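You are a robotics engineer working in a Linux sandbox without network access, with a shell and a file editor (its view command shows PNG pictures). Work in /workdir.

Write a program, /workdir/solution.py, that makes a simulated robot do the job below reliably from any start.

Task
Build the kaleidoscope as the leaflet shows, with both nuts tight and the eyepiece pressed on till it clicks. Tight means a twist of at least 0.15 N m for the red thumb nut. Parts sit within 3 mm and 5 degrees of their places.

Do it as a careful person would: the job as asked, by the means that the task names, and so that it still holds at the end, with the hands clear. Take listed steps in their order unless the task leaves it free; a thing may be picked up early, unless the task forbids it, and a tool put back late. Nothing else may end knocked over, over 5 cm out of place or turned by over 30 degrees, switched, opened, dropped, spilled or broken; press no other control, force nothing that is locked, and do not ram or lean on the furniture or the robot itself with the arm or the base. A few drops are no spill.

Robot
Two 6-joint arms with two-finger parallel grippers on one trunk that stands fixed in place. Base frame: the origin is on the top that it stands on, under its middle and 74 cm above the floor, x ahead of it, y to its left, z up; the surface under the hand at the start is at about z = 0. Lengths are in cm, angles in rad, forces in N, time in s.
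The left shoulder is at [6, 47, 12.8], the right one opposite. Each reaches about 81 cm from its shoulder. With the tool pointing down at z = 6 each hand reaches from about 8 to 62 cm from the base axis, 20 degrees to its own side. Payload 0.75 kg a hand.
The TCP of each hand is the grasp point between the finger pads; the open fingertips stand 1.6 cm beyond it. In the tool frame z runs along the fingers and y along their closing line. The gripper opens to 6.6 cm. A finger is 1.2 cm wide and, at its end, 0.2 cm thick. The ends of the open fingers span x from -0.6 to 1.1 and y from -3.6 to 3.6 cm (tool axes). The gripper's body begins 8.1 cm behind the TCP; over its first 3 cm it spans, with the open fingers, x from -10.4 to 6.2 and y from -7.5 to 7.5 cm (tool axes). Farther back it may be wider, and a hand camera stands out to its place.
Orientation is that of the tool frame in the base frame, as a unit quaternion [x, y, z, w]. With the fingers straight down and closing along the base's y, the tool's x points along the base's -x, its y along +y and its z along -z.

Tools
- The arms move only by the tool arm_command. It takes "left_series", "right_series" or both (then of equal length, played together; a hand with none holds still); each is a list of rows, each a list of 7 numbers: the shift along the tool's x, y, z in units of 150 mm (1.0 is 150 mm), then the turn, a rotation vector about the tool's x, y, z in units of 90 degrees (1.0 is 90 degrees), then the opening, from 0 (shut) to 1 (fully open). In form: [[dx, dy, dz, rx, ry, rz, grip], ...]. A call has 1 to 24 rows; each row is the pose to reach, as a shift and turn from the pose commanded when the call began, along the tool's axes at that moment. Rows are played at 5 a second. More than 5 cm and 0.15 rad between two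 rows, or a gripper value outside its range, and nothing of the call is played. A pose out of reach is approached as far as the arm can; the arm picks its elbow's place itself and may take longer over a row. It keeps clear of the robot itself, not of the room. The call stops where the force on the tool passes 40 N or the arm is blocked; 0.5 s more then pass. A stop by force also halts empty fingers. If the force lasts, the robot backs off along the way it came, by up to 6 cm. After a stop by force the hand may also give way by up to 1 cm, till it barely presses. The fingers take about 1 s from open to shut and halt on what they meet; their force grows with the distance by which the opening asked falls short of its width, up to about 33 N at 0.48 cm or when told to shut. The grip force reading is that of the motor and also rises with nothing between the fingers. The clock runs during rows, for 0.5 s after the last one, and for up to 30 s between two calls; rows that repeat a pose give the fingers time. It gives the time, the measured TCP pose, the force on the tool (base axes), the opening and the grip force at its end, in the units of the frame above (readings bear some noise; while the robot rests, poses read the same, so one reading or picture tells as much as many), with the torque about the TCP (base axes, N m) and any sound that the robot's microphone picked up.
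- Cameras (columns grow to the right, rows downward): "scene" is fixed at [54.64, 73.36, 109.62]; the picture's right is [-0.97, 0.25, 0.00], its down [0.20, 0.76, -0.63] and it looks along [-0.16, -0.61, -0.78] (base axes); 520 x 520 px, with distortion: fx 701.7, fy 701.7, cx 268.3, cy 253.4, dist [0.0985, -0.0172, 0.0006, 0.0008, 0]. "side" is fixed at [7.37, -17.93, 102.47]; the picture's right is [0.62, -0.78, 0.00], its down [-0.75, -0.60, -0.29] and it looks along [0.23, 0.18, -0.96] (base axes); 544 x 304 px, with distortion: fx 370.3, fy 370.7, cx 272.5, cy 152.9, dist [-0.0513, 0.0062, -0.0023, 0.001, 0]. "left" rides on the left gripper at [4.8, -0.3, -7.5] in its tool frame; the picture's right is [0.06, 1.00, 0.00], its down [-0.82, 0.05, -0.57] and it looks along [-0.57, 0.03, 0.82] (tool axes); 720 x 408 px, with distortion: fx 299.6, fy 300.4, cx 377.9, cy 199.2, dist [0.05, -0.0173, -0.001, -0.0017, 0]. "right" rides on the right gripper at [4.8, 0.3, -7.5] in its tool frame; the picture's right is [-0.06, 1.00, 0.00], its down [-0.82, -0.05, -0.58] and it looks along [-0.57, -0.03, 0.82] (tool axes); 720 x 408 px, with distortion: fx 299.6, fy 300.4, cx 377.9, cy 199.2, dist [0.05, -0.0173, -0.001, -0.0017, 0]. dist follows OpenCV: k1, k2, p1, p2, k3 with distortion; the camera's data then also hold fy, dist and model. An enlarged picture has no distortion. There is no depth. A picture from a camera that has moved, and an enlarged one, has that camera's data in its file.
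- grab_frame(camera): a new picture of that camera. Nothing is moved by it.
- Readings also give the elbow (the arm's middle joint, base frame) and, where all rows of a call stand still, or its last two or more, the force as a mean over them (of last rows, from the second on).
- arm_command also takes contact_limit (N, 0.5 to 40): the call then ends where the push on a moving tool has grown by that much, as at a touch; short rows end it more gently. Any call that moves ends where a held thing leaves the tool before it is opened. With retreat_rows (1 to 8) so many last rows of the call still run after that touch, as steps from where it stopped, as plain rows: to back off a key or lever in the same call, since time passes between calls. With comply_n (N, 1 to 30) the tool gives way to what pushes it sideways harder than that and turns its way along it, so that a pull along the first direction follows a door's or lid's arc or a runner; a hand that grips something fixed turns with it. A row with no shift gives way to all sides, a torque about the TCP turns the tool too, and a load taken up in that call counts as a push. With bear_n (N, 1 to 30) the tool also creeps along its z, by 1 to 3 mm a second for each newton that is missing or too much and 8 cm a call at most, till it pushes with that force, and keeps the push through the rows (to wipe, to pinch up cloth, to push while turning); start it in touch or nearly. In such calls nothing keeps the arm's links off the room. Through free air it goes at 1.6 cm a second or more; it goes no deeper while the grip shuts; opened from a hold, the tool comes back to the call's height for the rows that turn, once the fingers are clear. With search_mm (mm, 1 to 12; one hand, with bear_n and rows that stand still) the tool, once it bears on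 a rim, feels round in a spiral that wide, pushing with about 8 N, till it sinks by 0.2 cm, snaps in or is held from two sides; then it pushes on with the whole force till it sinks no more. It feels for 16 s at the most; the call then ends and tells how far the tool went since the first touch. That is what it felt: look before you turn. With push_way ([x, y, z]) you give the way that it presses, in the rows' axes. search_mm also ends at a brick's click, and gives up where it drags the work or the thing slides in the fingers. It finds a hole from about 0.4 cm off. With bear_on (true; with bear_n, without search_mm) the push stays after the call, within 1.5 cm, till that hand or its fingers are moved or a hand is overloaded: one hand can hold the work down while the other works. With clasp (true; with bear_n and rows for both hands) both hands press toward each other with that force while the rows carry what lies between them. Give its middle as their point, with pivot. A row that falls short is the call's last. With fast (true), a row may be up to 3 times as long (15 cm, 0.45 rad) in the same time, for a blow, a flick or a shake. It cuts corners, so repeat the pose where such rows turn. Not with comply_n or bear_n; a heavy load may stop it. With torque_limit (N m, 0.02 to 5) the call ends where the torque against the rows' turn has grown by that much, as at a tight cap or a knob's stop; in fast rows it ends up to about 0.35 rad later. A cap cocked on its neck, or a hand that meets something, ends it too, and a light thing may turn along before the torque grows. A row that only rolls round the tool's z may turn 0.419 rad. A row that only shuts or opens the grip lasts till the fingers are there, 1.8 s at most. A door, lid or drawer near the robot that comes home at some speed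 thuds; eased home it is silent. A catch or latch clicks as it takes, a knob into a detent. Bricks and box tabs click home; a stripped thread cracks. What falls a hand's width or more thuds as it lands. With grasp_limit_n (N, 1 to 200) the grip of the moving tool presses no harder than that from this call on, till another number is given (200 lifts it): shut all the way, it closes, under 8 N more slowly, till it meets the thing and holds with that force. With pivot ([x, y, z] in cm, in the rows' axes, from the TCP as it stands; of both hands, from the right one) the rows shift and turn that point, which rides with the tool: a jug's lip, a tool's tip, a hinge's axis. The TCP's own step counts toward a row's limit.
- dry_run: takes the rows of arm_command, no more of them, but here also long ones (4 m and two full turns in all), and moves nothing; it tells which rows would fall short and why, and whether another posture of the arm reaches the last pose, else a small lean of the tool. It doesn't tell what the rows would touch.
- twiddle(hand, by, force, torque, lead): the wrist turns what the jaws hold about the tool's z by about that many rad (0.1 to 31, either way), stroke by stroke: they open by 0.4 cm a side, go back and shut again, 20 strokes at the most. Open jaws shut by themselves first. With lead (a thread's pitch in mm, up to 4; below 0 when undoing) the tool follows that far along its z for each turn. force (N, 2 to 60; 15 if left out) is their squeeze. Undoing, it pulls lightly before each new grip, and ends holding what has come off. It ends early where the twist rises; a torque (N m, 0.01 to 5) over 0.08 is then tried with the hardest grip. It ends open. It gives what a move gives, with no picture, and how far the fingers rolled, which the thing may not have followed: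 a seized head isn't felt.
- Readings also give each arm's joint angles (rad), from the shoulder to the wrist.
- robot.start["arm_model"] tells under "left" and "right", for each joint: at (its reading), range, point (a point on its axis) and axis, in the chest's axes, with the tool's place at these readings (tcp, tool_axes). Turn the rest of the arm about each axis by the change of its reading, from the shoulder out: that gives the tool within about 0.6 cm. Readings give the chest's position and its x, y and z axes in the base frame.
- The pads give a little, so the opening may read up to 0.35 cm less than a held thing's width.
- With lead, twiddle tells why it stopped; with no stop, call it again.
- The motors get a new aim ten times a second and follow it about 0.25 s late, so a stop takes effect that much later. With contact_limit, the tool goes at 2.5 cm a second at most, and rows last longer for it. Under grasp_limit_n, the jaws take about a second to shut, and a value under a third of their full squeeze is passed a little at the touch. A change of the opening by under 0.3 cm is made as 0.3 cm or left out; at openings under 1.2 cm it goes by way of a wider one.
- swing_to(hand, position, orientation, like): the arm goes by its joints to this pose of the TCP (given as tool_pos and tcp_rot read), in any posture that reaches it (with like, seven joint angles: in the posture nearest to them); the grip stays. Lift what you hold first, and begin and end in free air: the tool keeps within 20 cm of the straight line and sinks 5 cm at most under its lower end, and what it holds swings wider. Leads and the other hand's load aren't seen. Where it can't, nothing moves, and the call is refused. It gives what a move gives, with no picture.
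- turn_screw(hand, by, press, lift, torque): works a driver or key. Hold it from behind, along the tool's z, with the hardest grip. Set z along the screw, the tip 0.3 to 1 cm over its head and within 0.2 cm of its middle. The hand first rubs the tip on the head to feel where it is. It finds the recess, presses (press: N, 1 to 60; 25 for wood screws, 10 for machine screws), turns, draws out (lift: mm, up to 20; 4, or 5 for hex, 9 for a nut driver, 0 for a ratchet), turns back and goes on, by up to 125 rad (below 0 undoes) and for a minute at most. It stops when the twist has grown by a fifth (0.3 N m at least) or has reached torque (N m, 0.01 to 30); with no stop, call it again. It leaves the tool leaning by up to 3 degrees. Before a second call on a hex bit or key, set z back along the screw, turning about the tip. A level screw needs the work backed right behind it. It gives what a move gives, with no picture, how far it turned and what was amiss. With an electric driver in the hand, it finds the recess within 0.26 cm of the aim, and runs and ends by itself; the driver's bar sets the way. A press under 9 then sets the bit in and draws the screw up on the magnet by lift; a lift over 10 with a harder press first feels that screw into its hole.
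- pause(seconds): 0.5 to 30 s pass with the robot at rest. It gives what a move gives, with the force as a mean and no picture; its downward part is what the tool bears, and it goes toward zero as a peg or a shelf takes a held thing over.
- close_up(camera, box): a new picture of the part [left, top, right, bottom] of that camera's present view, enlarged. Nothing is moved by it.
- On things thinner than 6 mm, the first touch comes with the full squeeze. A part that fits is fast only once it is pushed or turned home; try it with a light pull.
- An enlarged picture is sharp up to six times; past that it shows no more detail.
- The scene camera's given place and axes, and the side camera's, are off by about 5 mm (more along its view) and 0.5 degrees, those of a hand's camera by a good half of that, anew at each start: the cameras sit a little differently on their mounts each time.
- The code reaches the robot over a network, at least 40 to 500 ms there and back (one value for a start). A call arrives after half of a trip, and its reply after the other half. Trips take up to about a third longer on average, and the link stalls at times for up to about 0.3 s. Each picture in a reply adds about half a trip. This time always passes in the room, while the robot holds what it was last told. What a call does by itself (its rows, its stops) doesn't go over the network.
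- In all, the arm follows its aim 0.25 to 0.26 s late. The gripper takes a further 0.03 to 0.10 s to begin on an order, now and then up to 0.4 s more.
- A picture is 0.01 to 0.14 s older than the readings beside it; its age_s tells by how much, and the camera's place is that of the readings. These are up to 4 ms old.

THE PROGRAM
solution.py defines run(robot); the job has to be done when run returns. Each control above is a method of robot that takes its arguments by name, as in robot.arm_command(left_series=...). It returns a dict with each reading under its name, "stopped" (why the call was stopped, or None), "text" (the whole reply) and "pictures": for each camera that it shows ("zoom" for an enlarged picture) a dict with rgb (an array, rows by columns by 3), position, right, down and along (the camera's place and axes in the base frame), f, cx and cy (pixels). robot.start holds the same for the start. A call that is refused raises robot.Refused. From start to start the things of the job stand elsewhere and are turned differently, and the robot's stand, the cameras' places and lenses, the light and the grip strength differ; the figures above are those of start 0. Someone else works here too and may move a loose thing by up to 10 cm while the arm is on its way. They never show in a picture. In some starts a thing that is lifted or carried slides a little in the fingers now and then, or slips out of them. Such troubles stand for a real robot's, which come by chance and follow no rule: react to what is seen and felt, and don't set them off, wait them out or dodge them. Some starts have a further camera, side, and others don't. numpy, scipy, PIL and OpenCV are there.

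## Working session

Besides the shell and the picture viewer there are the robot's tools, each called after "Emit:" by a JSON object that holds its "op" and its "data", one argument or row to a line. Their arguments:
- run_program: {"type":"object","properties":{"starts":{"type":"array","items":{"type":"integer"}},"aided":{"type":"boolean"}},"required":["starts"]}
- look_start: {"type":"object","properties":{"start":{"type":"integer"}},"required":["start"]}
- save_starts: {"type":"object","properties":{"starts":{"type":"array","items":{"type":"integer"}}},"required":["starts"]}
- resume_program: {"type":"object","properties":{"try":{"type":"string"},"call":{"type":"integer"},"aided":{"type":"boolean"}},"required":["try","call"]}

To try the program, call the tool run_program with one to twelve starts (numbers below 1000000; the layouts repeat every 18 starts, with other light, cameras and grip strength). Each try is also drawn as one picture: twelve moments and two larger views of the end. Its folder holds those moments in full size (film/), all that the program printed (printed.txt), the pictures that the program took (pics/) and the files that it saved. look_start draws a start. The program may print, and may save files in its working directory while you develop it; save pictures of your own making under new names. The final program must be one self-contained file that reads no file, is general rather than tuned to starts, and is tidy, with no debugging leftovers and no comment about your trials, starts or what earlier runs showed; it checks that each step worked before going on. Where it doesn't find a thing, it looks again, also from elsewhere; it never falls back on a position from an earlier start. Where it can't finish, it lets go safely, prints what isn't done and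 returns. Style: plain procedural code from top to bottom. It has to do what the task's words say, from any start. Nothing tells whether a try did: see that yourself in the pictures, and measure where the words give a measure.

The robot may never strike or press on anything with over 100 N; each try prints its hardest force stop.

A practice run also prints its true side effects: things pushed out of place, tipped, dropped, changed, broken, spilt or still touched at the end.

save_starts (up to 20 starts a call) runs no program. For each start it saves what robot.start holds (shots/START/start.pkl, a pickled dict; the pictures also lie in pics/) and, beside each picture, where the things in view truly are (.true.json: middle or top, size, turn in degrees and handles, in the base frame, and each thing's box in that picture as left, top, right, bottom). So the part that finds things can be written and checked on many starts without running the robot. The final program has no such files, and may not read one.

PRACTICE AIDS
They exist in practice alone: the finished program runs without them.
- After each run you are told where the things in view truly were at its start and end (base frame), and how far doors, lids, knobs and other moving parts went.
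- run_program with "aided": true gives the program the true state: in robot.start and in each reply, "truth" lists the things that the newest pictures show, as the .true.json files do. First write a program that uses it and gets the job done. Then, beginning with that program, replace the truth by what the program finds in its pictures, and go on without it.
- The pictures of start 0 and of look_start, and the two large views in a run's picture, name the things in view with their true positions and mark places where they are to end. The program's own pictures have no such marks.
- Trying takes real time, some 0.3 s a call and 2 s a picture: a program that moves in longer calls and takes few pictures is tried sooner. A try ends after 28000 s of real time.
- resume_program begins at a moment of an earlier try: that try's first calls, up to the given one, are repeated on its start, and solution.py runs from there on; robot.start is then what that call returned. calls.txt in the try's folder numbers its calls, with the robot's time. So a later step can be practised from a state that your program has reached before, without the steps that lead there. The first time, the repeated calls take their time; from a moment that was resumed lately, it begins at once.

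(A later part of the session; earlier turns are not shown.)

Emit:
{"op": "run_program", "data": {
  "starts": [0,1,2,3,4,5,7,8,9,10,11,12],
  "aided": true
}}

```text
start 0: the program ran to its end; ended at 122 s after 62 calls; force stops 0; side effects: none; picture: runs/017_start0/film.png
truly, at the start (base frame, cm): kaleidoscope foot middle [34.0, -7.3, 6.8], turned -75.0 degrees; round mirror middle [27.9, 18.6, 2.0], turned 133.0 degrees; black spacer middle [29.2, 28.2, 0.9], turned -79.0 degrees; blue glass wheel middle [38.8, 16.0, 2.0], turned -91.0 degrees; orange glass wheel middle [22.5, -27.9, 2.0], turned -57.0 degrees; wooden arm middle [46.9, -16.1, 1.7], turned -91.0 degrees; brass tube middle [53.7, -29.3, 6.4], turned -91.0 degrees; mirror prism middle [47.6, 4.9, 6.9], turned -91.0 degrees; red thumb nut middle [21.6, 26.3, 1.2], turned 90.0 degrees; red thumb nut middle [41.0, -21.6, 1.9], turned -37.0 degrees; black eyepiece middle [47.9, 15.4, 2.2], turned 178.0 degrees; kaleidoscope board middle [47.5, -3.1, 1.6], turned -91.0 degrees; blue glass block middle [35.8, 37.7, 1.1], turned -100.0 degrees; blue glass block middle [27.5, 37.8, 1.1], turned 75.0 degrees; kaleidoscope leaflet middle [62.2, -3.3, 14.3], turned -91.0 degrees; white glass block middle [44.8, 38.3, 1.1], turned -105.0 degrees
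truly, at the end (base frame, cm): kaleidoscope foot middle [34.0, -7.3, 6.8], turned -75.0 degrees; round mirror middle [27.9, 18.6, 2.0], turned 133.0 degrees; black spacer middle [29.2, 28.2, 0.9], turned -79.0 degrees; blue glass wheel middle [38.8, 16.0, 2.0], turned -91.0 degrees; orange glass wheel middle [22.5, -27.9, 2.0], turned -57.0 degrees; wooden arm middle [46.9, -16.1, 1.7], turned -91.0 degrees; brass tube middle [53.7, -29.3, 6.4], turned -91.0 degrees; mirror prism middle [47.6, 4.9, 6.9], turned -91.0 degrees; red thumb nut middle [21.6, 26.3, 1.2], turned 90.0 degrees; red thumb nut middle [41.0, -21.6, 1.9], turned -37.0 degrees; black eyepiece middle [47.9, 15.4, 2.2], turned 178.0 degrees; blue glass block middle [27.5, 37.8, 1.1], turned 75.0 degrees; blue glass block middle [35.8, 37.7, 1.1], turned -100.0 degrees; white glass block middle [44.8, 38.3, 1.1], turned -105.0 degrees; green glass block middle [27.2, 49.3, 1.1], turned -15.0 degrees; blue glass block middle [35.6, 48.5, 1.1], turned -30.0 degrees
   5 #3  fit_mount left -> 0.8899483428490432 cpu 0.1
   9 #6  fit_mount right -> 0.8950164140248631 cpu 0.0
  68 #36  calibrate_arms -> [0.74 0.69 0.84 0.75 0.83 0.93 1.65 1.23 0.98 1.24] cpu 2.1
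 122 #62  look_round d2 12
 122 #62  bias [ 0.   -0.    0.01  0.01 -0.06 -0.  ]

start 1: the program ran to its end; ended at 116 s after 60 calls; force stops 0; side effects: none; picture: runs/017_start1/film.png
truly, at the start (base frame, cm): kaleidoscope foot middle [36.0, -4.0, 6.8], turned -90.0 degrees; round mirror middle [21.7, -5.4, 1.7], turned -34.0 degrees; black spacer middle [29.2, 23.1, 1.9], turned -153.0 degrees; blue glass wheel middle [38.5, 15.0, 2.0], turned -90.0 degrees; orange glass wheel middle [30.0, -23.0, 2.0], turned -90.0 degrees; wooden arm middle [34.5, -32.9, 1.7], turned 4.0 degrees; brass tube middle [47.2, -24.0, 6.4], turned 94.0 degrees; mirror prism middle [47.5, 4.0, 6.9], turned -90.0 degrees; red thumb nut middle [20.3, -12.9, 1.2], turned -88.0 degrees; red thumb nut middle [21.3, 16.7, 1.2], turned 104.0 degrees; black eyepiece middle [48.2, 15.7, 2.2], turned 165.0 degrees; blue glass block middle [35.8, 32.7, 1.1], turned -100.0 degrees; blue glass block middle [27.5, 32.8, 1.1], turned 75.0 degrees; kaleidoscope board middle [47.5, -4.0, 1.6], turned -90.0 degrees; white glass block middle [44.8, 33.3, 1.1], turned -105.0 degrees; kaleidoscope leaflet middle [62.2, -4.0, 14.3], turned -90.0 degrees
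truly, at the end (base frame, cm): kaleidoscope foot middle [36.0, -4.0, 6.8], turned -90.0 degrees; round mirror middle [21.7, -5.4, 1.7], turned -34.0 degrees; black spacer middle [29.2, 23.1, 1.9], turned -153.0 degrees; blue glass wheel middle [38.5, 15.0, 2.0], turned -90.0 degrees; orange glass wheel middle [30.0, -23.0, 2.0], turned -90.0 degrees; wooden arm middle [34.5, -32.9, 1.7], turned 4.0 degrees; brass tube middle [47.2, -24.0, 6.4], turned 94.0 degrees; mirror prism middle [47.5, 4.0, 6.9], turned -90.0 degrees; red thumb nut middle [20.3, -12.9, 1.2], turned -88.0 degrees; red thumb nut middle [21.3, 16.7, 1.2], turned 104.0 degrees; black eyepiece middle [48.2, 15.7, 2.2], turned 165.0 degrees; blue glass block middle [27.5, 32.8, 1.1], turned 75.0 degrees; blue glass block middle [35.8, 32.7, 1.1], turned -100.0 degrees; white glass block middle [44.8, 33.3, 1.1], turned -105.0 degrees; blue glass block middle [35.6, 43.5, 1.1], turned -30.0 degrees; green glass block middle [27.2, 44.3, 1.1], turned -15.0 degrees
   5 #3  fit_mount left -> 0.8942183823518532 cpu 0.1
  10 #6  fit_mount right -> 0.9093720450180898 cpu 0.0
  66 #35  calibrate_arms -> [1.33 0.86 0.57 0.74 1.1  1.05 0.89 0.63 0.93 0.63] cpu 2.0
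 116 #60  look_round d2 12
 116 #60  bias [ 0.    0.   -0.   -0.04 -0.09  0.  ]

start 2: the program ran to its end; ended at 119 s after 64 calls; force stops 0; side effects: none; picture: runs/017_start2/film.png
truly, at the start (base frame, cm): kaleidoscope foot middle [35.8, -3.7, 6.8], turned -91.0 degrees; round mirror middle [21.3, 14.3, 1.5], turned -12.0 degrees; black spacer middle [29.7, 16.2, 1.9], turned 111.0 degrees; blue glass wheel middle [42.2, 14.6, 2.0], turned -164.0 degrees; orange glass wheel middle [26.2, -30.3, 2.0], turned -104.0 degrees; wooden arm middle [46.6, -16.9, 1.7], turned -91.0 degrees; brass tube middle [37.7, -24.7, 6.4], turned 108.0 degrees; mirror prism middle [47.4, 4.1, 6.9], turned -91.0 degrees; red thumb nut middle [29.1, 10.2, 1.9], turned -127.0 degrees; red thumb nut middle [19.8, 9.0, 1.2], turned 88.0 degrees; black eyepiece middle [23.0, 22.8, 2.2], turned 98.0 degrees; kaleidoscope board middle [47.3, -3.9, 1.6], turned -91.0 degrees; blue glass block middle [35.8, 32.7, 1.1], turned -100.0 degrees; kaleidoscope leaflet middle [62.0, -4.1, 14.3], turned -91.0 degrees; blue glass block middle [27.5, 32.8, 1.1], turned 75.0 degrees; white glass block middle [44.8, 33.3, 1.1], turned -105.0 degrees
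truly, at the end (base frame, cm): kaleidoscope foot middle [35.8, -3.7, 6.8], turned -91.0 degrees; round mirror middle [21.3, 14.3, 1.5], turned -12.0 degrees; black spacer middle [29.7, 16.2, 1.9], turned 111.0 degrees; blue glass wheel middle [42.2, 14.6, 2.0], turned -164.0 degrees; orange glass wheel middle [26.2, -30.3, 2.0], turned -104.0 degrees; wooden arm middle [46.6, -16.9, 1.7], turned -91.0 degrees; brass tube middle [37.7, -24.7, 6.4], turned 108.0 degrees; mirror prism middle [47.4, 4.1, 6.9], turned -91.0 degrees; red thumb nut middle [29.1, 10.2, 1.9], turned -127.0 degrees; red thumb nut middle [19.8, 9.0, 1.2], turned 88.0 degrees; black eyepiece middle [23.0, 22.8, 2.2], turned 98.0 degrees; blue glass block middle [27.5, 32.8, 1.1], turned 75.0 degrees; blue glass block middle [35.8, 32.7, 1.1], turned -100.0 degrees; white glass block middle [44.8, 33.3, 1.1], turned -105.0 degrees; green glass block middle [27.2, 44.3, 1.1], turned -15.0 degrees; blue glass block middle [35.6, 43.5, 1.1], turned -30.0 degrees
   4 #3  fit_mount left -> 0.8807639307716525 cpu 0.1
   9 #6  fit_mount right -> 0.9024367808133485 cpu 0.1
  68 #37  calibrate_arms -> [0.84 0.67 0.96 0.77 0.91 0.79 1.06 0.91 0.8  0.71] cpu 2.0
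 119 #64  look_round d2 12
 119 #64  bias [ 0.    0.   -0.    0.1  -0.02 -0.  ]

start 3: the program ran to its end; ended at 110 s after 60 calls; force stops 0; side effects: none; picture: runs/017_start3/film.png
truly, at the start (base frame, cm): kaleidoscope foot middle [36.0, -9.6, 6.8], turned -90.0 degrees; round mirror middle [23.6, 19.4, 2.0], turned -46.0 degrees; black spacer middle [25.2, 13.8, 1.9], turned -113.0 degrees; blue glass wheel middle [38.6, 9.4, 2.0], turned -90.0 degrees; orange glass wheel middle [29.9, -28.6, 2.0], turned -90.0 degrees; wooden arm middle [47.1, -18.3, 1.7], turned 92.0 degrees; brass tube middle [36.2, -39.4, 6.4], turned 27.0 degrees; mirror prism middle [47.5, -1.7, 6.9], turned -90.0 degrees; red thumb nut middle [27.1, 8.0, 1.9], turned -136.0 degrees; red thumb nut middle [44.5, -34.2, 1.9], turned -148.0 degrees; black eyepiece middle [31.6, 19.1, 2.2], turned 170.0 degrees; kaleidoscope board middle [47.5, -9.7, 1.6], turned -90.0 degrees; blue glass block middle [35.8, 27.7, 1.1], turned -100.0 degrees; blue glass block middle [27.5, 27.8, 1.1], turned 75.0 degrees; white glass block middle [44.8, 28.3, 1.1], turned -105.0 degrees; kaleidoscope leaflet middle [62.2, -9.8, 14.3], turned -90.0 degrees
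truly, at the end (base frame, cm): kaleidoscope foot middle [36.0, -9.6, 6.8], turned -90.0 degrees; round mirror middle [23.6, 19.4, 2.0], turned -46.0 degrees; black spacer middle [25.2, 13.8, 1.9], turned -113.0 degrees; blue glass wheel middle [38.6, 9.4, 2.0], turned -90.0 degrees; orange glass wheel middle [29.9, -28.6, 2.0], turned -90.0 degrees; wooden arm middle [47.1, -18.3, 1.7], turned 92.0 degrees; brass tube middle [36.2, -39.4, 6.4], turned 27.0 degrees; mirror prism middle [47.5, -1.7, 6.9], turned -90.0 degrees; red thumb nut middle [27.1, 8.0, 1.9], turned -136.0 degrees; red thumb nut middle [44.5, -34.2, 1.9], turned -148.0 degrees; black eyepiece middle [31.6, 19.1, 2.2], turned 170.0 degrees; blue glass block middle [27.5, 27.8, 1.1], turned 75.0 degrees; blue glass block middle [35.8, 27.7, 1.1], turned -100.0 degrees; white glass block middle [44.8, 28.3, 1.1], turned -105.0 degrees; blue glass block middle [35.6, 38.5, 1.1], turned -30.0 degrees; green glass block middle [27.2, 39.3, 1.1], turned -15.0 degrees
   5 #3  fit_mount left -> 0.87436894085542 cpu 0.1
  10 #6  fit_mount right -> 0.898439122886511 cpu 0.0
  60 #34  calibrate_arms -> [0.66 0.72 0.63 1.1  1.16 1.36 1.1  1.41 1.14 0.85] cpu 2.0
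 110 #60  look_round d2 12
 110 #60  bias [ 0.    0.   -0.01  0.32 -0.17 -0.  ]

start 4: the program ran to its end; ended at 114 s after 61 calls; force stops 0; side effects: none; picture: runs/017_start4/film.png
truly, at the start (base frame, cm): kaleidoscope foot middle [36.0, 1.0, 6.8], turned -90.0 degrees; round mirror middle [27.5, 16.0, 2.0], turned -90.0 degrees; black spacer middle [24.8, 28.7, 1.9], turned 86.0 degrees; blue glass wheel middle [38.5, 20.0, 2.0], turned -90.0 degrees; orange glass wheel middle [29.8, -25.7, 2.0], turned 147.0 degrees; wooden arm middle [47.0, -12.0, 1.7], turned -90.0 degrees; brass tube middle [46.9, -2.4, 6.4], turned 84.0 degrees; mirror prism middle [47.5, 9.0, 6.9], turned -90.0 degrees; red thumb nut middle [20.4, -0.8, 1.2], turned -67.0 degrees; red thumb nut middle [21.0, 16.0, 1.2], turned 76.0 degrees; black eyepiece middle [56.4, 29.8, 2.2], turned 81.0 degrees; kaleidoscope board middle [47.5, 1.0, 1.6], turned -90.0 degrees; kaleidoscope leaflet middle [62.2, 1.0, 14.3], turned -90.0 degrees; blue glass block middle [27.5, 37.8, 1.1], turned 75.0 degrees; blue glass block middle [35.8, 37.7, 1.1], turned -100.0 degrees; white glass block middle [44.8, 38.3, 1.1], turned -105.0 degrees
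truly, at the end (base frame, cm): kaleidoscope foot middle [36.0, 1.0, 6.8], turned -90.0 degrees; round mirror middle [27.5, 16.0, 2.0], turned -90.0 degrees; black spacer middle [24.8, 28.7, 1.9], turned 86.0 degrees; blue glass wheel middle [38.5, 20.0, 2.0], turned -90.0 degrees; orange glass wheel middle [29.8, -25.7, 2.0], turned 147.0 degrees; wooden arm middle [47.0, -12.0, 1.7], turned -90.0 degrees; brass tube middle [46.9, -2.4, 6.4], turned 84.0 degrees; mirror prism middle [47.5, 9.0, 6.9], turned -90.0 degrees; red thumb nut middle [20.4, -0.8, 1.2], turned -67.0 degrees; red thumb nut middle [21.0, 16.0, 1.2], turned 76.0 degrees; black eyepiece middle [56.4, 29.8, 2.2], turned 81.0 degrees; blue glass block middle [27.5, 37.8, 1.1], turned 75.0 degrees; blue glass block middle [35.8, 37.7, 1.1], turned -100.0 degrees; white glass block middle [44.8, 38.3, 1.1], turned -105.0 degrees; blue glass block middle [35.6, 48.5, 1.1], turned -30.0 degrees; green glass block middle [27.2, 49.3, 1.1], turned -15.0 degrees
   4 #3  fit_mount left -> 0.8851700102196224 cpu 0.1
   9 #6  fit_mount right -> 0.897740489744302 cpu 0.0
  69 #37  calibrate_arms -> [1.41 0.95 0.55 1.22 0.96 1.33 1.59 1.18 2.11 1.57] cpu 1.9
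  83 #48  travel left [ 5.53 27.15 19.85] 2.5 -> False cpu 0.4
 114 #61  look_round d2 11
 114 #61  bias [ 0.    0.   -0.01  0.55  0.03 -0.  ]

start 5: the program ran to its end; ended at 104 s after 56 calls; force stops 0; side effects: none; picture: runs/017_start5/film.png
truly, at the start (base frame, cm): kaleidoscope foot middle [31.0, 1.0, 6.8], turned -90.0 degrees; round mirror middle [27.8, 29.4, 2.0], turned 91.0 degrees; black spacer middle [16.4, 11.9, 0.9], turned 131.0 degrees; blue glass wheel middle [39.1, 25.3, 2.0], turned 176.0 degrees; orange glass wheel middle [18.4, -20.3, 2.0], turned -153.0 degrees; wooden arm middle [42.0, -12.0, 1.7], turned -90.0 degrees; brass tube middle [32.2, -41.0, 2.0], turned 167.0 degrees; mirror prism middle [42.5, 9.0, 6.9], turned -90.0 degrees; red thumb nut middle [40.9, 1.4, 1.9], turned -166.0 degrees; red thumb nut middle [17.8, 4.2, 1.9], turned 168.0 degrees; black eyepiece middle [21.9, 22.3, 2.2], turned 168.0 degrees; kaleidoscope board middle [42.5, 1.0, 1.6], turned -90.0 degrees; kaleidoscope leaflet middle [57.2, 1.0, 14.3], turned -90.0 degrees; blue glass block middle [30.8, 37.7, 1.1], turned -100.0 degrees; white glass block middle [39.8, 38.3, 1.1], turned -105.0 degrees; blue glass block middle [22.5, 37.8, 1.1], turned 75.0 degrees
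truly, at the end (base frame, cm): kaleidoscope foot middle [31.0, 1.0, 6.8], turned -90.0 degrees; round mirror middle [27.8, 29.4, 2.0], turned 91.0 degrees; black spacer middle [16.4, 11.9, 0.9], turned 131.0 degrees; blue glass wheel middle [39.1, 25.3, 2.0], turned 176.0 degrees; orange glass wheel middle [18.4, -20.3, 2.0], turned -153.0 degrees; wooden arm middle [42.0, -12.0, 1.7], turned -90.0 degrees; brass tube middle [32.2, -41.0, 2.0], turned 167.0 degrees; mirror prism middle [42.5, 9.0, 6.9], turned -90.0 degrees; red thumb nut middle [40.9, 1.4, 1.9], turned -166.0 degrees; red thumb nut middle [17.8, 4.2, 1.9], turned 168.0 degrees; black eyepiece middle [21.9, 22.3, 2.2], turned 168.0 degrees; blue glass block middle [22.5, 37.8, 1.1], turned 75.0 degrees; blue glass block middle [30.8, 37.7, 1.1], turned -100.0 degrees; white glass block middle [39.8, 38.3, 1.1], turned -105.0 degrees; blue glass block middle [30.6, 48.5, 1.1], turned -30.0 degrees; green glass block middle [22.2, 49.3, 1.1], turned -15.0 degrees
   5 #3  fit_mount left -> 0.8906480700148355 cpu 0.1
   9 #6  fit_mount right -> 0.8942948283237064 cpu 0.1
  70 #36  calibrate_arms -> [1.55 2.5  2.47 1.25 1.47 1.55 1.76 1.06 0.69 1.56] cpu 1.8
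  82 #46  travel left [ 4.25 26.72 19.84] 2.5 -> False cpu 0.6
 104 #56  look_round d2 11
 104 #56  bias [ 0.    0.   -0.01  1.01  0.74 -0.  ]

start 7: the program ran to its end; ended at 117 s after 61 calls; force stops 0; side effects: none; picture: runs/017_start7/film.png
truly, at the start (base frame, cm): kaleidoscope foot middle [29.9, -5.6, 6.8], turned 116.0 degrees; round mirror middle [48.8, 8.7, 2.0], turned 86.0 degrees; black spacer middle [46.8, 20.6, 1.9], turned -2.0 degrees; blue glass wheel middle [36.9, 13.4, 2.0], turned -5.0 degrees; orange glass wheel middle [31.4, -30.4, 2.0], turned 4.0 degrees; wooden arm middle [46.7, -17.1, 1.7], turned -90.0 degrees; brass tube middle [50.5, -46.3, 2.0], turned 1.0 degrees; mirror prism middle [47.3, 3.9, 6.9], turned -90.0 degrees; red thumb nut middle [37.3, 24.1, 1.9], turned -86.0 degrees; red thumb nut middle [25.3, 10.7, 1.9], turned 116.0 degrees; black eyepiece middle [27.2, 24.9, 2.2], turned 92.0 degrees; kaleidoscope board middle [47.2, -4.1, 1.6], turned -90.0 degrees; blue glass block middle [35.8, 32.7, 1.1], turned -100.0 degrees; blue glass block middle [27.5, 32.8, 1.1], turned 75.0 degrees; white glass block middle [44.8, 33.3, 1.1], turned -105.0 degrees; kaleidoscope leaflet middle [61.9, -4.1, 14.3], turned -90.0 degrees
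truly, at the end (base frame, cm): kaleidoscope foot middle [29.9, -5.6, 6.8], turned 116.0 degrees; round mirror middle [48.8, 8.7, 2.0], turned 86.0 degrees; black spacer middle [46.8, 20.6, 1.9], turned -2.0 degrees; blue glass wheel middle [36.9, 13.4, 2.0], turned -5.0 degrees; orange glass wheel middle [31.4, -30.4, 2.0], turned 4.0 degrees; wooden arm middle [46.7, -17.1, 1.7], turned -90.0 degrees; brass tube middle [50.5, -46.3, 2.0], turned 1.0 degrees; mirror prism middle [47.3, 3.9, 6.9], turned -90.0 degrees; red thumb nut middle [37.3, 24.1, 1.9], turned -86.0 degrees; red thumb nut middle [25.3, 10.7, 1.9], turned 116.0 degrees; black eyepiece middle [27.2, 24.9, 2.2], turned 92.0 degrees; blue glass block middle [27.5, 32.8, 1.1], turned 75.0 degrees; blue glass block middle [35.8, 32.7, 1.1], turned -100.0 degrees; green glass block middle [27.2, 44.3, 1.1], turned -15.0 degrees; white glass block middle [44.8, 33.3, 1.1], turned -105.0 degrees; blue glass block middle [35.6, 43.5, 1.1], turned -30.0 degrees
   4 #3  fit_mount left -> 0.8905429245361003 cpu 0.1
   9 #6  fit_mount right -> 0.8993151118513522 cpu 0.0
  68 #36  calibrate_arms -> [1.26 0.62 0.57 0.95 0.77 0.87 0.87 1.24 1.4  1.24] cpu 1.9
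 117 #61  look_round d2 12
 117 #61  bias [ 0.   -0.   -0.    0.01  0.06 -0.  ]

start 8: the program ran to its end; ended at 110 s after 59 calls; force stops 0; side effects: none; picture: runs/017_start8/film.png
truly, at the start (base frame, cm): kaleidoscope foot middle [36.0, -9.0, 6.8], turned -90.0 degrees; round mirror middle [27.5, -23.3, 2.0], turned 71.0 degrees; black spacer middle [30.2, 21.9, 0.9], turned -85.0 degrees; blue glass wheel middle [38.5, 10.0, 2.0], turned -90.0 degrees; orange glass wheel middle [30.5, -38.7, 2.0], turned 12.0 degrees; wooden arm middle [47.0, -22.0, 1.7], turned -90.0 degrees; brass tube middle [44.5, -51.1, 2.0], turned -165.0 degrees; mirror prism middle [47.5, -1.0, 6.9], turned -90.0 degrees; red thumb nut middle [40.4, 20.8, 1.9], turned 23.0 degrees; red thumb nut middle [38.6, -25.5, 1.9], turned 8.0 degrees; black eyepiece middle [48.0, 16.5, 2.2], turned -90.0 degrees; kaleidoscope board middle [47.5, -9.0, 1.6], turned -90.0 degrees; blue glass block middle [35.8, 27.7, 1.1], turned -100.0 degrees; blue glass block middle [27.5, 27.8, 1.1], turned 75.0 degrees; white glass block middle [44.8, 28.3, 1.1], turned -105.0 degrees; kaleidoscope leaflet middle [62.2, -9.0, 14.3], turned -90.0 degrees
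truly, at the end (base frame, cm): kaleidoscope foot middle [36.0, -9.0, 6.8], turned -90.0 degrees; round mirror middle [27.5, -23.3, 2.0], turned 71.0 degrees; black spacer middle [30.2, 21.9, 0.9], turned -85.0 degrees; blue glass wheel middle [38.5, 10.0, 2.0], turned -90.0 degrees; orange glass wheel middle [30.5, -38.7, 2.0], turned 12.0 degrees; wooden arm middle [47.0, -22.0, 1.7], turned -90.0 degrees; brass tube middle [44.5, -51.1, 2.0], turned -165.0 degrees; mirror prism middle [47.5, -1.0, 6.9], turned -90.0 degrees; red thumb nut middle [40.4, 20.8, 1.9], turned 23.0 degrees; red thumb nut middle [38.6, -25.5, 1.9], turned 8.0 degrees; black eyepiece middle [48.0, 16.5, 2.2], turned -90.0 degrees; blue glass block middle [27.5, 27.8, 1.1], turned 75.0 degrees; blue glass block middle [35.8, 27.7, 1.1], turned -100.0 degrees; white glass block middle [44.8, 28.3, 1.1], turned -105.0 degrees; blue glass block middle [35.6, 38.5, 1.1], turned -30.0 degrees; green glass block middle [27.2, 39.3, 1.1], turned -15.0 degrees
   5 #3  fit_mount left -> 0.9016551901380905 cpu 0.1
  10 #6  fit_mount right -> 0.8881254868024577 cpu 0.0
  62 #34  calibrate_arms -> [1.94 1.11 1.61 0.9  1.2  1.16 1.28 1.53 1.49 1.13] cpu 1.9
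 109 #59  look_round d2 12
 109 #59  bias [ 0.   -0.    0.   -0.31 -0.82 -0.  ]

start 9: the program ran to its end; ended at 134 s after 62 calls; force stops 0; side effects: none; picture: runs/017_start9/film.png
truly, at the start (base frame, cm): kaleidoscope foot middle [31.0, 1.0, 6.8], turned -90.0 degrees; round mirror middle [19.0, 11.7, 2.0], turned -163.0 degrees; black spacer middle [15.3, 27.9, 0.9], turned 90.0 degrees; blue glass wheel middle [34.5, 19.5, 2.0], turned -172.0 degrees; orange glass wheel middle [23.4, -26.9, 2.0], turned -77.0 degrees; wooden arm middle [42.0, -12.0, 1.7], turned -90.0 degrees; brass tube middle [35.0, -21.3, 6.4], turned -59.0 degrees; mirror prism middle [42.5, 9.0, 6.9], turned -90.0 degrees; red thumb nut middle [16.0, 1.7, 1.2], turned 91.0 degrees; red thumb nut middle [16.3, -3.3, 1.2], turned -112.0 degrees; black eyepiece middle [41.1, 30.1, 2.2], turned -147.0 degrees; kaleidoscope board middle [42.5, 1.0, 1.6], turned -90.0 degrees; kaleidoscope leaflet middle [57.2, 1.0, 14.3], turned -90.0 degrees; blue glass block middle [30.8, 37.7, 1.1], turned -100.0 degrees; white glass block middle [39.8, 38.3, 1.1], turned -105.0 degrees; blue glass block middle [22.5, 37.8, 1.1], turned 75.0 degrees
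truly, at the end (base frame, cm): kaleidoscope foot middle [31.0, 1.0, 6.8], turned -90.0 degrees; round mirror middle [19.0, 11.7, 2.0], turned -163.0 degrees; black spacer middle [15.3, 27.9, 0.9], turned 90.0 degrees; blue glass wheel middle [34.5, 19.5, 2.0], turned -172.0 degrees; orange glass wheel middle [23.4, -26.9, 2.0], turned -77.0 degrees; wooden arm middle [42.0, -12.0, 1.7], turned -90.0 degrees; brass tube middle [35.0, -21.3, 6.4], turned -59.0 degrees; mirror prism middle [42.5, 9.0, 6.9], turned -90.0 degrees; red thumb nut middle [16.0, 1.7, 1.2], turned 91.0 degrees; red thumb nut middle [16.3, -3.3, 1.2], turned -112.0 degrees; black eyepiece middle [41.1, 30.1, 2.2], turned -147.0 degrees; blue glass block middle [22.5, 37.8, 1.1], turned 75.0 degrees; blue glass block middle [30.8, 37.7, 1.1], turned -100.0 degrees; white glass block middle [39.8, 38.3, 1.1], turned -105.0 degrees; blue glass block middle [30.6, 48.5, 1.1], turned -30.0 degrees; green glass block middle [22.2, 49.3, 1.1], turned -15.0 degrees
   5 #3  fit_mount left -> 0.889239623275719 cpu 0.1
  10 #6  fit_mount right -> 0.8948764936963336 cpu 0.1
  72 #34  calibrate_arms -> [2.23 1.64 1.28 1.32 1.22 1.08 1.77 1.5  1.41 1.18] cpu 1.9
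 134 #62  look_round d2 12
 134 #62  bias [ 0.   -0.   -0.   -0.15  0.22 -0.  ]

start 10: the program ran to its end; ended at 121 s after 61 calls; force stops 0; side effects: none; picture: runs/017_start10/film.png
truly, at the start (base frame, cm): kaleidoscope foot middle [28.0, -1.0, 6.8], turned -87.0 degrees; round mirror middle [37.9, 2.3, 2.0], turned 84.0 degrees; black spacer middle [39.8, 12.6, 1.9], turned -150.0 degrees; blue glass wheel middle [29.5, 18.1, 2.0], turned -87.0 degrees; orange glass wheel middle [17.2, -26.3, 2.0], turned -157.0 degrees; wooden arm middle [39.7, -13.4, 1.7], turned -87.0 degrees; brass tube middle [44.3, -26.1, 6.4], turned -54.0 degrees; mirror prism middle [39.1, 7.6, 6.9], turned -87.0 degrees; red thumb nut middle [40.6, 18.3, 1.9], turned 94.0 degrees; red thumb nut middle [31.7, -28.3, 1.9], turned -153.0 degrees; black eyepiece middle [43.4, 27.9, 2.2], turned -156.0 degrees; kaleidoscope board middle [39.5, -0.4, 1.6], turned -87.0 degrees; kaleidoscope leaflet middle [54.2, 0.4, 14.3], turned -87.0 degrees; blue glass block middle [30.8, 37.7, 1.1], turned -100.0 degrees; white glass block middle [39.8, 38.3, 1.1], turned -105.0 degrees; blue glass block middle [22.5, 37.8, 1.1], turned 75.0 degrees
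truly, at the end (base frame, cm): kaleidoscope foot middle [28.0, -1.0, 6.8], turned -87.0 degrees; round mirror middle [37.9, 2.3, 2.0], turned 84.0 degrees; black spacer middle [39.8, 12.6, 1.9], turned -150.0 degrees; blue glass wheel middle [29.5, 18.1, 2.0], turned -87.0 degrees; orange glass wheel middle [17.2, -26.3, 2.0], turned -157.0 degrees; wooden arm middle [39.7, -13.4, 1.7], turned -87.0 degrees; brass tube middle [44.3, -26.1, 6.4], turned -54.0 degrees; mirror prism middle [39.1, 7.6, 6.9], turned -87.0 degrees; red thumb nut middle [40.6, 18.3, 1.9], turned 94.0 degrees; red thumb nut middle [31.7, -28.3, 1.9], turned -153.0 degrees; black eyepiece middle [43.4, 27.9, 2.2], turned -156.0 degrees; blue glass block middle [22.5, 37.8, 1.1], turned 75.0 degrees; blue glass block middle [30.8, 37.7, 1.1], turned -100.0 degrees; white glass block middle [39.8, 38.3, 1.1], turned -105.0 degrees; green glass block middle [22.2, 49.3, 1.1], turned -15.0 degrees; blue glass block middle [30.6, 48.5, 1.1], turned -30.0 degrees
   4 #3  fit_mount left -> 0.893006533164236 cpu 0.1
   9 #6  fit_mount right -> 0.8983982557615913 cpu 0.1
  65 #34  calibrate_arms -> [1.66 1.93 2.   1.33 1.52 1.31 1.26 1.17 1.03 1.02] cpu 1.8
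 121 #61  look_round d2 12
 121 #61  bias [ 0.    0.    0.01 -0.13 -0.76  0.  ]

start 11: the program ran to its end; ended at 110 s after 59 calls; force stops 0; side effects: none; picture: runs/017_start11/film.png
truly, at the start (base frame, cm): kaleidoscope foot middle [29.9, 0.5, 6.8], turned -88.0 degrees; round mirror middle [17.1, 11.9, 2.0], turned 17.0 degrees; black spacer middle [27.9, 29.1, 1.9], turned 65.0 degrees; blue glass wheel middle [29.2, 18.1, 2.0], turned 85.0 degrees; orange glass wheel middle [21.2, -25.2, 2.0], turned -61.0 degrees; wooden arm middle [41.3, -12.2, 1.7], turned -88.0 degrees; brass tube middle [45.8, -28.7, 6.4], turned -15.0 degrees; mirror prism middle [41.2, 8.8, 6.9], turned -88.0 degrees; red thumb nut middle [17.2, 1.3, 1.9], turned -165.0 degrees; red thumb nut middle [16.8, 17.5, 1.9], turned 168.0 degrees; black eyepiece middle [43.0, 30.1, 2.2], turned -22.0 degrees; kaleidoscope board middle [41.4, 0.8, 1.6], turned -88.0 degrees; kaleidoscope leaflet middle [56.1, 1.2, 14.3], turned -88.0 degrees; blue glass block middle [30.8, 37.7, 1.1], turned -100.0 degrees; white glass block middle [39.8, 38.3, 1.1], turned -105.0 degrees; blue glass block middle [22.5, 37.8, 1.1], turned 75.0 degrees
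truly, at the end (base frame, cm): kaleidoscope foot middle [29.9, 0.5, 6.8], turned -88.0 degrees; round mirror middle [17.1, 11.9, 2.0], turned 17.0 degrees; black spacer middle [27.9, 29.1, 1.9], turned 65.0 degrees; blue glass wheel middle [29.2, 18.1, 2.0], turned 85.0 degrees; orange glass wheel middle [21.2, -25.2, 2.0], turned -61.0 degrees; wooden arm middle [41.3, -12.2, 1.7], turned -88.0 degrees; brass tube middle [45.8, -28.7, 6.4], turned -15.0 degrees; mirror prism middle [41.2, 8.8, 6.9], turned -88.0 degrees; red thumb nut middle [17.2, 1.3, 1.9], turned -165.0 degrees; red thumb nut middle [16.8, 17.5, 1.9], turned 168.0 degrees; black eyepiece middle [43.0, 30.1, 2.2], turned -22.0 degrees; blue glass block middle [22.5, 37.8, 1.1], turned 75.0 degrees; blue glass block middle [30.8, 37.7, 1.1], turned -100.0 degrees; white glass block middle [39.8, 38.3, 1.1], turned -105.0 degrees; green glass block middle [22.2, 49.3, 1.1], turned -15.0 degrees; blue glass block middle [30.6, 48.5, 1.1], turned -30.0 degrees
   4 #3  fit_mount left -> 0.8920460545921827 cpu 0.1
   9 #6  fit_mount right -> 0.8867978209634629 cpu 0.0
  65 #34  calibrate_arms -> [0.99 1.19 0.95 1.14 0.71 1.28 0.57 0.97 1.13 1.68] cpu 1.9
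 110 #59  look_round d2 12
 110 #59  bias [-0.    0.   -0.01  0.27 -0.01  0.  ]

start 12: the program ran to its end; ended at 118 s after 62 calls; force stops 0; side effects: none; picture: runs/017_start12/film.png
truly, at the start (base frame, cm): kaleidoscope foot middle [30.1, -1.1, 6.8], turned -89.0 degrees; round mirror middle [41.3, -1.2, 2.0], turned 93.0 degrees; black spacer middle [47.4, 29.0, 1.9], turned 43.0 degrees; blue glass wheel middle [32.3, 17.9, 2.0], turned -89.0 degrees; orange glass wheel middle [16.2, -23.6, 1.9], turned -116.0 degrees; wooden arm middle [41.3, -14.0, 1.7], turned -89.0 degrees; brass tube middle [44.4, -26.9, 6.4], turned -151.0 degrees; mirror prism middle [41.5, 7.1, 6.9], turned -89.0 degrees; red thumb nut middle [42.1, 24.7, 1.9], turned -95.0 degrees; red thumb nut middle [42.7, 14.5, 1.9], turned -33.0 degrees; black eyepiece middle [22.6, 24.8, 2.2], turned 171.0 degrees; kaleidoscope board middle [41.6, -0.9, 1.6], turned -89.0 degrees; kaleidoscope leaflet middle [56.3, -0.7, 14.3], turned -89.0 degrees; white glass block middle [39.8, 38.3, 1.1], turned -105.0 degrees; blue glass block middle [30.8, 37.7, 1.1], turned -100.0 degrees; blue glass block middle [22.5, 37.8, 1.1], turned 75.0 degrees
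truly, at the end (base frame, cm): kaleidoscope foot middle [30.1, -1.1, 6.8], turned -89.0 degrees; round mirror middle [41.3, -1.2, 2.0], turned 93.0 degrees; black spacer middle [47.4, 29.0, 1.9], turned 43.0 degrees; blue glass wheel middle [32.3, 17.9, 2.0], turned -89.0 degrees; orange glass wheel middle [16.2, -23.6, 1.9], turned -116.0 degrees; wooden arm middle [41.3, -14.0, 1.7], turned -89.0 degrees; brass tube middle [44.4, -26.9, 6.4], turned -151.0 degrees; mirror prism middle [41.5, 7.1, 6.9], turned -89.0 degrees; red thumb nut middle [42.1, 24.7, 1.9], turned -95.0 degrees; red thumb nut middle [42.7, 14.5, 1.9], turned -33.0 degrees; black eyepiece middle [22.6, 24.8, 2.2], turned 171.0 degrees; blue glass block middle [22.5, 37.8, 1.1], turned 75.0 degrees; blue glass block middle [30.8, 37.7, 1.1], turned -100.0 degrees; white glass block middle [39.8, 38.3, 1.1], turned -105.0 degrees; green glass block middle [22.2, 49.3, 1.1], turned -15.0 degrees; blue glass block middle [30.6, 48.5, 1.1], turned -30.0 degrees
   4 #3  fit_mount left -> 0.8655212969333265 cpu 0.1
   9 #6  fit_mount right -> 0.8853281317926226 cpu 0.0
  67 #36  calibrate_arms -> [0.85 1.42 1.07 0.98 1.32 1.03 1.04 0.87 1.2  0.72] cpu 1.8
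 118 #62  look_round d2 12
 118 #62  bias [ 0.   -0.    0.01 -0.28 -0.23 -0.  ]
```

Emit:
{"op": "run_program", "data": {
  "starts": [13,14,15,16,17],
  "aided": true
}}

```text
start 13: the program ran to its end; ended at 150 s after 72 calls; force stops 0; side effects: none; picture: runs/018_start13/film.png
truly, at the start (base frame, cm): kaleidoscope foot middle [31.0, 1.0, 6.8], turned -90.0 degrees; round mirror middle [42.8, -0.2, 2.0], turned 73.0 degrees; black spacer middle [18.1, 14.2, 1.9], turned 45.0 degrees; blue glass wheel middle [33.5, 20.0, 2.0], turned -90.0 degrees; orange glass wheel middle [25.0, -18.0, 2.0], turned -90.0 degrees; wooden arm middle [42.0, -12.0, 1.7], turned -90.0 degrees; brass tube middle [24.4, -40.2, 2.0], turned -9.0 degrees; mirror prism middle [42.5, 9.0, 6.9], turned -90.0 degrees; red thumb nut middle [19.5, -7.3, 1.9], turned -150.0 degrees; red thumb nut middle [15.4, 8.5, 1.2], turned -89.0 degrees; black eyepiece middle [43.2, 29.5, 2.2], turned -86.0 degrees; kaleidoscope board middle [42.5, 1.0, 1.6], turned -90.0 degrees; kaleidoscope leaflet middle [57.2, 1.0, 14.3], turned -90.0 degrees; blue glass block middle [30.8, 37.7, 1.1], turned -100.0 degrees; blue glass block middle [22.5, 37.8, 1.1], turned 75.0 degrees; white glass block middle [39.8, 38.3, 1.1], turned -105.0 degrees
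truly, at the end (base frame, cm): kaleidoscope foot middle [31.0, 1.0, 6.8], turned -90.0 degrees; round mirror middle [42.8, -0.2, 2.0], turned 73.0 degrees; black spacer middle [18.1, 14.2, 1.9], turned 45.0 degrees; blue glass wheel middle [33.5, 20.0, 2.0], turned -90.0 degrees; orange glass wheel middle [25.0, -18.0, 2.0], turned -90.0 degrees; wooden arm middle [42.0, -12.0, 1.7], turned -90.0 degrees; brass tube middle [24.4, -40.2, 2.0], turned -9.0 degrees; mirror prism middle [42.5, 9.0, 6.9], turned -90.0 degrees; red thumb nut middle [19.5, -7.3, 1.9], turned -150.0 degrees; red thumb nut middle [15.4, 8.5, 1.2], turned -89.0 degrees; black eyepiece middle [43.2, 29.5, 2.2], turned -86.0 degrees; blue glass block middle [22.5, 37.8, 1.1], turned 75.0 degrees; blue glass block middle [30.8, 37.7, 1.1], turned -100.0 degrees; white glass block middle [39.8, 38.3, 1.1], turned -105.0 degrees; blue glass block middle [30.6, 48.5, 1.1], turned -30.0 degrees; green glass block middle [22.2, 49.3, 1.1], turned -15.0 degrees
   5 #3  fit_mount left -> 0.8926672899822117 cpu 0.1
  10 #6  fit_mount right -> 0.8785296311879339 cpu 0.0
  81 #42  calibrate_arms -> [ 1.62  1.75  1.53  1.16  1.14 27.74  5.68  5.55  5.41 14.  ] cpu 2.8
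 150 #72  look_round d2 12
 150 #72  bias [-0.   -0.   -0.   -0.42 -0.45  0.  ]

start 14: the program ran to its end; ended at 123 s after 61 calls; force stops 0; side effects: none; picture: runs/018_start14/film.png
truly, at the start (base frame, cm): kaleidoscope foot middle [35.8, -5.1, 6.8], turned -89.0 degrees; round mirror middle [23.8, 8.2, 2.0], turned -46.0 degrees; black spacer middle [27.5, 24.2, 1.9], turned 150.0 degrees; blue glass wheel middle [43.6, 12.6, 2.0], turned -177.0 degrees; orange glass wheel middle [24.2, -24.1, 2.0], turned -163.0 degrees; wooden arm middle [47.0, -17.9, 1.7], turned -89.0 degrees; brass tube middle [52.8, -32.8, 6.4], turned -2.0 degrees; mirror prism middle [47.1, 3.1, 6.9], turned -89.0 degrees; red thumb nut middle [24.7, -10.2, 1.9], turned -2.0 degrees; red thumb nut middle [39.0, -24.0, 1.9], turned -23.0 degrees; black eyepiece middle [44.3, 24.8, 2.2], turned 141.0 degrees; blue glass block middle [35.8, 32.7, 1.1], turned -100.0 degrees; blue glass block middle [27.5, 32.8, 1.1], turned 75.0 degrees; kaleidoscope board middle [47.3, -4.9, 1.6], turned -89.0 degrees; white glass block middle [44.8, 33.3, 1.1], turned -105.0 degrees; kaleidoscope leaflet middle [61.9, -4.6, 14.3], turned -89.0 degrees
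truly, at the end (base frame, cm): kaleidoscope foot middle [35.8, -5.1, 6.8], turned -89.0 degrees; round mirror middle [23.8, 8.2, 2.0], turned -46.0 degrees; black spacer middle [27.5, 24.2, 1.9], turned 150.0 degrees; blue glass wheel middle [43.6, 12.6, 2.0], turned -177.0 degrees; orange glass wheel middle [24.2, -24.1, 2.0], turned -163.0 degrees; wooden arm middle [47.0, -17.9, 1.7], turned -89.0 degrees; brass tube middle [52.8, -32.8, 6.4], turned -2.0 degrees; mirror prism middle [47.1, 3.1, 6.9], turned -89.0 degrees; red thumb nut middle [24.7, -10.2, 1.9], turned -2.0 degrees; red thumb nut middle [39.0, -24.0, 1.9], turned -23.0 degrees; black eyepiece middle [44.3, 24.8, 2.2], turned 141.0 degrees; blue glass block middle [27.5, 32.8, 1.1], turned 75.0 degrees; blue glass block middle [35.8, 32.7, 1.1], turned -100.0 degrees; white glass block middle [44.8, 33.3, 1.1], turned -105.0 degrees; blue glass block middle [35.6, 43.5, 1.1], turned -30.0 degrees; green glass block middle [27.2, 44.3, 1.1], turned -15.0 degrees
   5 #3  fit_mount left -> 0.9001981751063638 cpu 0.1
  10 #6  fit_mount right -> 0.8991196862049726 cpu 0.1
  69 #35  calibrate_arms -> [1.09 0.48 1.22 1.08 1.23 0.77 0.68 0.57 0.62 0.89] cpu 2.4
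 123 #61  look_round d2 12
 123 #61  bias [-0.   -0.   -0.01  0.25  0.26 -0.  ]

start 15: the program ran to its end; ended at 122 s after 62 calls; force stops 0; side effects: none; picture: runs/018_start15/film.png
truly, at the start (base frame, cm): kaleidoscope foot middle [30.0, 0.4, 6.8], turned -92.0 degrees; round mirror middle [41.5, -0.2, 2.0], turned -99.0 degrees; black spacer middle [18.5, 11.4, 1.9], turned 29.0 degrees; blue glass wheel middle [29.3, 19.0, 2.0], turned 91.0 degrees; orange glass wheel middle [19.5, -27.2, 2.0], turned -179.0 degrees; wooden arm middle [31.1, -16.6, 1.7], turned -98.0 degrees; brass tube middle [33.5, -40.9, 2.1], turned 3.0 degrees; mirror prism middle [41.8, 8.1, 6.9], turned -92.0 degrees; red thumb nut middle [17.4, -12.3, 1.9], turned -101.0 degrees; red thumb nut middle [42.6, -25.0, 1.9], turned 146.0 degrees; black eyepiece middle [35.0, 29.1, 2.2], turned -76.0 degrees; kaleidoscope board middle [41.5, 0.1, 1.6], turned -92.0 degrees; kaleidoscope leaflet middle [56.2, -0.4, 14.3], turned -92.0 degrees; blue glass block middle [30.8, 37.7, 1.1], turned -100.0 degrees; white glass block middle [39.8, 38.3, 1.1], turned -105.0 degrees; blue glass block middle [22.5, 37.8, 1.1], turned 75.0 degrees
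truly, at the end (base frame, cm): kaleidoscope foot middle [30.0, 0.4, 6.8], turned -92.0 degrees; round mirror middle [41.5, -0.2, 2.0], turned -99.0 degrees; black spacer middle [18.5, 11.4, 1.9], turned 29.0 degrees; blue glass wheel middle [29.3, 19.0, 2.0], turned 91.0 degrees; orange glass wheel middle [19.5, -27.2, 2.0], turned -179.0 degrees; wooden arm middle [31.1, -16.6, 1.7], turned -98.0 degrees; brass tube middle [33.5, -40.9, 2.1], turned 3.0 degrees; mirror prism middle [41.8, 8.1, 6.9], turned -92.0 degrees; red thumb nut middle [17.4, -12.3, 1.9], turned -101.0 degrees; red thumb nut middle [42.6, -25.0, 1.9], turned 146.0 degrees; black eyepiece middle [35.0, 29.1, 2.2], turned -76.0 degrees; blue glass block middle [22.5, 37.8, 1.1], turned 75.0 degrees; blue glass block middle [30.8, 37.7, 1.1], turned -100.0 degrees; white glass block middle [39.8, 38.3, 1.1], turned -105.0 degrees; green glass block middle [22.2, 49.3, 1.1], turned -15.0 degrees; blue glass block middle [30.6, 48.5, 1.1], turned -30.0 degrees
   4 #3  fit_mount left -> 0.9048582381930564 cpu 0.1
   9 #6  fit_mount right -> 0.8950062699989545 cpu 0.1
  68 #35  calibrate_arms -> [1.86 1.78 1.63 1.38 0.99 1.46 1.05 1.21 0.98 1.4 ] cpu 2.2
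 122 #62  look_round d2 12
 122 #62  bias [ 0.   -0.    0.01 -0.14  0.45  0.  ]

start 16: the program ran to its end; ended at 136 s after 63 calls; force stops 0; side effects: none; picture: runs/018_start16/film.png
truly, at the start (base frame, cm): kaleidoscope foot middle [31.0, -4.0, 6.8], turned -90.0 degrees; round mirror middle [16.9, 18.1, 1.7], turned 171.0 degrees; black spacer middle [43.6, 13.6, 1.9], turned 110.0 degrees; blue glass wheel middle [33.5, 15.0, 2.0], turned -90.0 degrees; orange glass wheel middle [22.4, -28.9, 2.0], turned 88.0 degrees; wooden arm middle [42.0, -17.0, 1.7], turned -90.0 degrees; brass tube middle [42.3, -32.4, 6.4], turned -146.0 degrees; mirror prism middle [42.5, 4.0, 6.9], turned -90.0 degrees; red thumb nut middle [16.4, -14.0, 1.1], turned 15.0 degrees; red thumb nut middle [30.8, -19.4, 1.9], turned 154.0 degrees; black eyepiece middle [47.5, 23.7, 2.2], turned 156.0 degrees; kaleidoscope board middle [42.5, -4.0, 1.6], turned -90.0 degrees; kaleidoscope leaflet middle [57.2, -4.0, 14.3], turned -90.0 degrees; white glass block middle [39.8, 33.3, 1.1], turned -105.0 degrees; blue glass block middle [30.8, 32.7, 1.1], turned -100.0 degrees; blue glass block middle [22.5, 32.8, 1.1], turned 75.0 degrees
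truly, at the end (base frame, cm): kaleidoscope foot middle [31.0, -4.0, 6.8], turned -90.0 degrees; round mirror middle [16.9, 18.1, 1.7], turned 171.0 degrees; black spacer middle [43.6, 13.6, 1.9], turned 110.0 degrees; blue glass wheel middle [33.5, 15.0, 2.0], turned -90.0 degrees; orange glass wheel middle [22.4, -28.9, 2.0], turned 88.0 degrees; wooden arm middle [42.0, -17.0, 1.7], turned -90.0 degrees; brass tube middle [42.3, -32.4, 6.4], turned -146.0 degrees; mirror prism middle [42.5, 4.0, 6.9], turned -90.0 degrees; red thumb nut middle [16.4, -14.0, 1.1], turned 15.0 degrees; red thumb nut middle [30.8, -19.4, 1.9], turned 154.0 degrees; black eyepiece middle [47.5, 23.7, 2.2], turned 156.0 degrees; blue glass block middle [22.5, 32.8, 1.1], turned 75.0 degrees; blue glass block middle [30.8, 32.7, 1.1], turned -100.0 degrees; white glass block middle [39.8, 33.3, 1.1], turned -105.0 degrees; green glass block middle [22.2, 44.3, 1.1], turned -15.0 degrees; blue glass block middle [30.6, 43.5, 1.1], turned -30.0 degrees
   6 #3  fit_mount left -> 0.8894023546146597 cpu 0.1
  11 #6  fit_mount right -> 0.9017760716243304 cpu 0.1
  76 #35  calibrate_arms -> [1.09 1.67 1.24 1.02 1.07 0.71 1.3  1.06 1.29 0.87] cpu 2.2
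 136 #63  look_round d2 12
 136 #63  bias [ 0.    0.    0.    0.02 -0.47 -0.  ]

start 17: the program ran to its end; ended at 123 s after 68 calls; force stops 0; side effects: none; picture: runs/018_start17/film.png
truly, at the start (base frame, cm): kaleidoscope foot middle [31.0, 1.0, 6.8], turned -90.0 degrees; round mirror middle [16.5, 3.4, 1.6], turned 54.0 degrees; black spacer middle [26.4, 32.0, 0.9], turned -84.0 degrees; blue glass wheel middle [33.5, 20.0, 2.0], turned -90.0 degrees; orange glass wheel middle [21.3, -17.4, 2.0], turned 110.0 degrees; wooden arm middle [42.0, -12.0, 1.7], turned -90.0 degrees; brass tube middle [33.0, -28.2, 6.4], turned 112.0 degrees; mirror prism middle [42.5, 9.0, 6.9], turned -90.0 degrees; red thumb nut middle [33.4, -17.5, 1.9], turned -91.0 degrees; red thumb nut middle [17.6, 11.4, 1.9], turned -71.0 degrees; black eyepiece middle [48.9, 30.3, 2.2], turned -72.0 degrees; kaleidoscope board middle [42.5, 1.0, 1.6], turned -90.0 degrees; kaleidoscope leaflet middle [57.2, 1.0, 14.3], turned -90.0 degrees; blue glass block middle [30.8, 37.7, 1.1], turned -100.0 degrees; white glass block middle [39.8, 38.3, 1.1], turned -105.0 degrees; blue glass block middle [22.5, 37.8, 1.1], turned 75.0 degrees
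truly, at the end (base frame, cm): kaleidoscope foot middle [31.0, 1.0, 6.8], turned -90.0 degrees; round mirror middle [16.5, 3.4, 1.6], turned 54.0 degrees; black spacer middle [26.4, 32.0, 0.9], turned -84.0 degrees; blue glass wheel middle [33.5, 20.0, 2.0], turned -90.0 degrees; orange glass wheel middle [21.3, -17.4, 2.0], turned 110.0 degrees; wooden arm middle [42.0, -12.0, 1.7], turned -90.0 degrees; brass tube middle [33.0, -28.2, 6.4], turned 112.0 degrees; mirror prism middle [42.5, 9.0, 6.9], turned -90.0 degrees; red thumb nut middle [33.4, -17.5, 1.9], turned -91.0 degrees; red thumb nut middle [17.6, 11.4, 1.9], turned -71.0 degrees; black eyepiece middle [48.9, 30.3, 2.2], turned -72.0 degrees; blue glass block middle [22.5, 37.8, 1.1], turned 75.0 degrees; blue glass block middle [30.8, 37.7, 1.1], turned -100.0 degrees; green glass block middle [22.2, 49.3, 1.1], turned -15.0 degrees; white glass block middle [39.8, 38.3, 1.1], turned -105.0 degrees; blue glass block middle [30.6, 48.5, 1.1], turned -30.0 degrees
   5 #3  fit_mount left -> 0.883256502861922 cpu 0.1
  10 #6  fit_mount right -> 0.9071559788262038 cpu 0.1
  72 #43  calibrate_arms -> [1.52 2.03 1.73 0.79 0.97] cpu 2.8
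 123 #68  look_round d2 12
 123 #68  bias [ 0.   -0.   -0.17  3.55 -9.24  0.  ]
```

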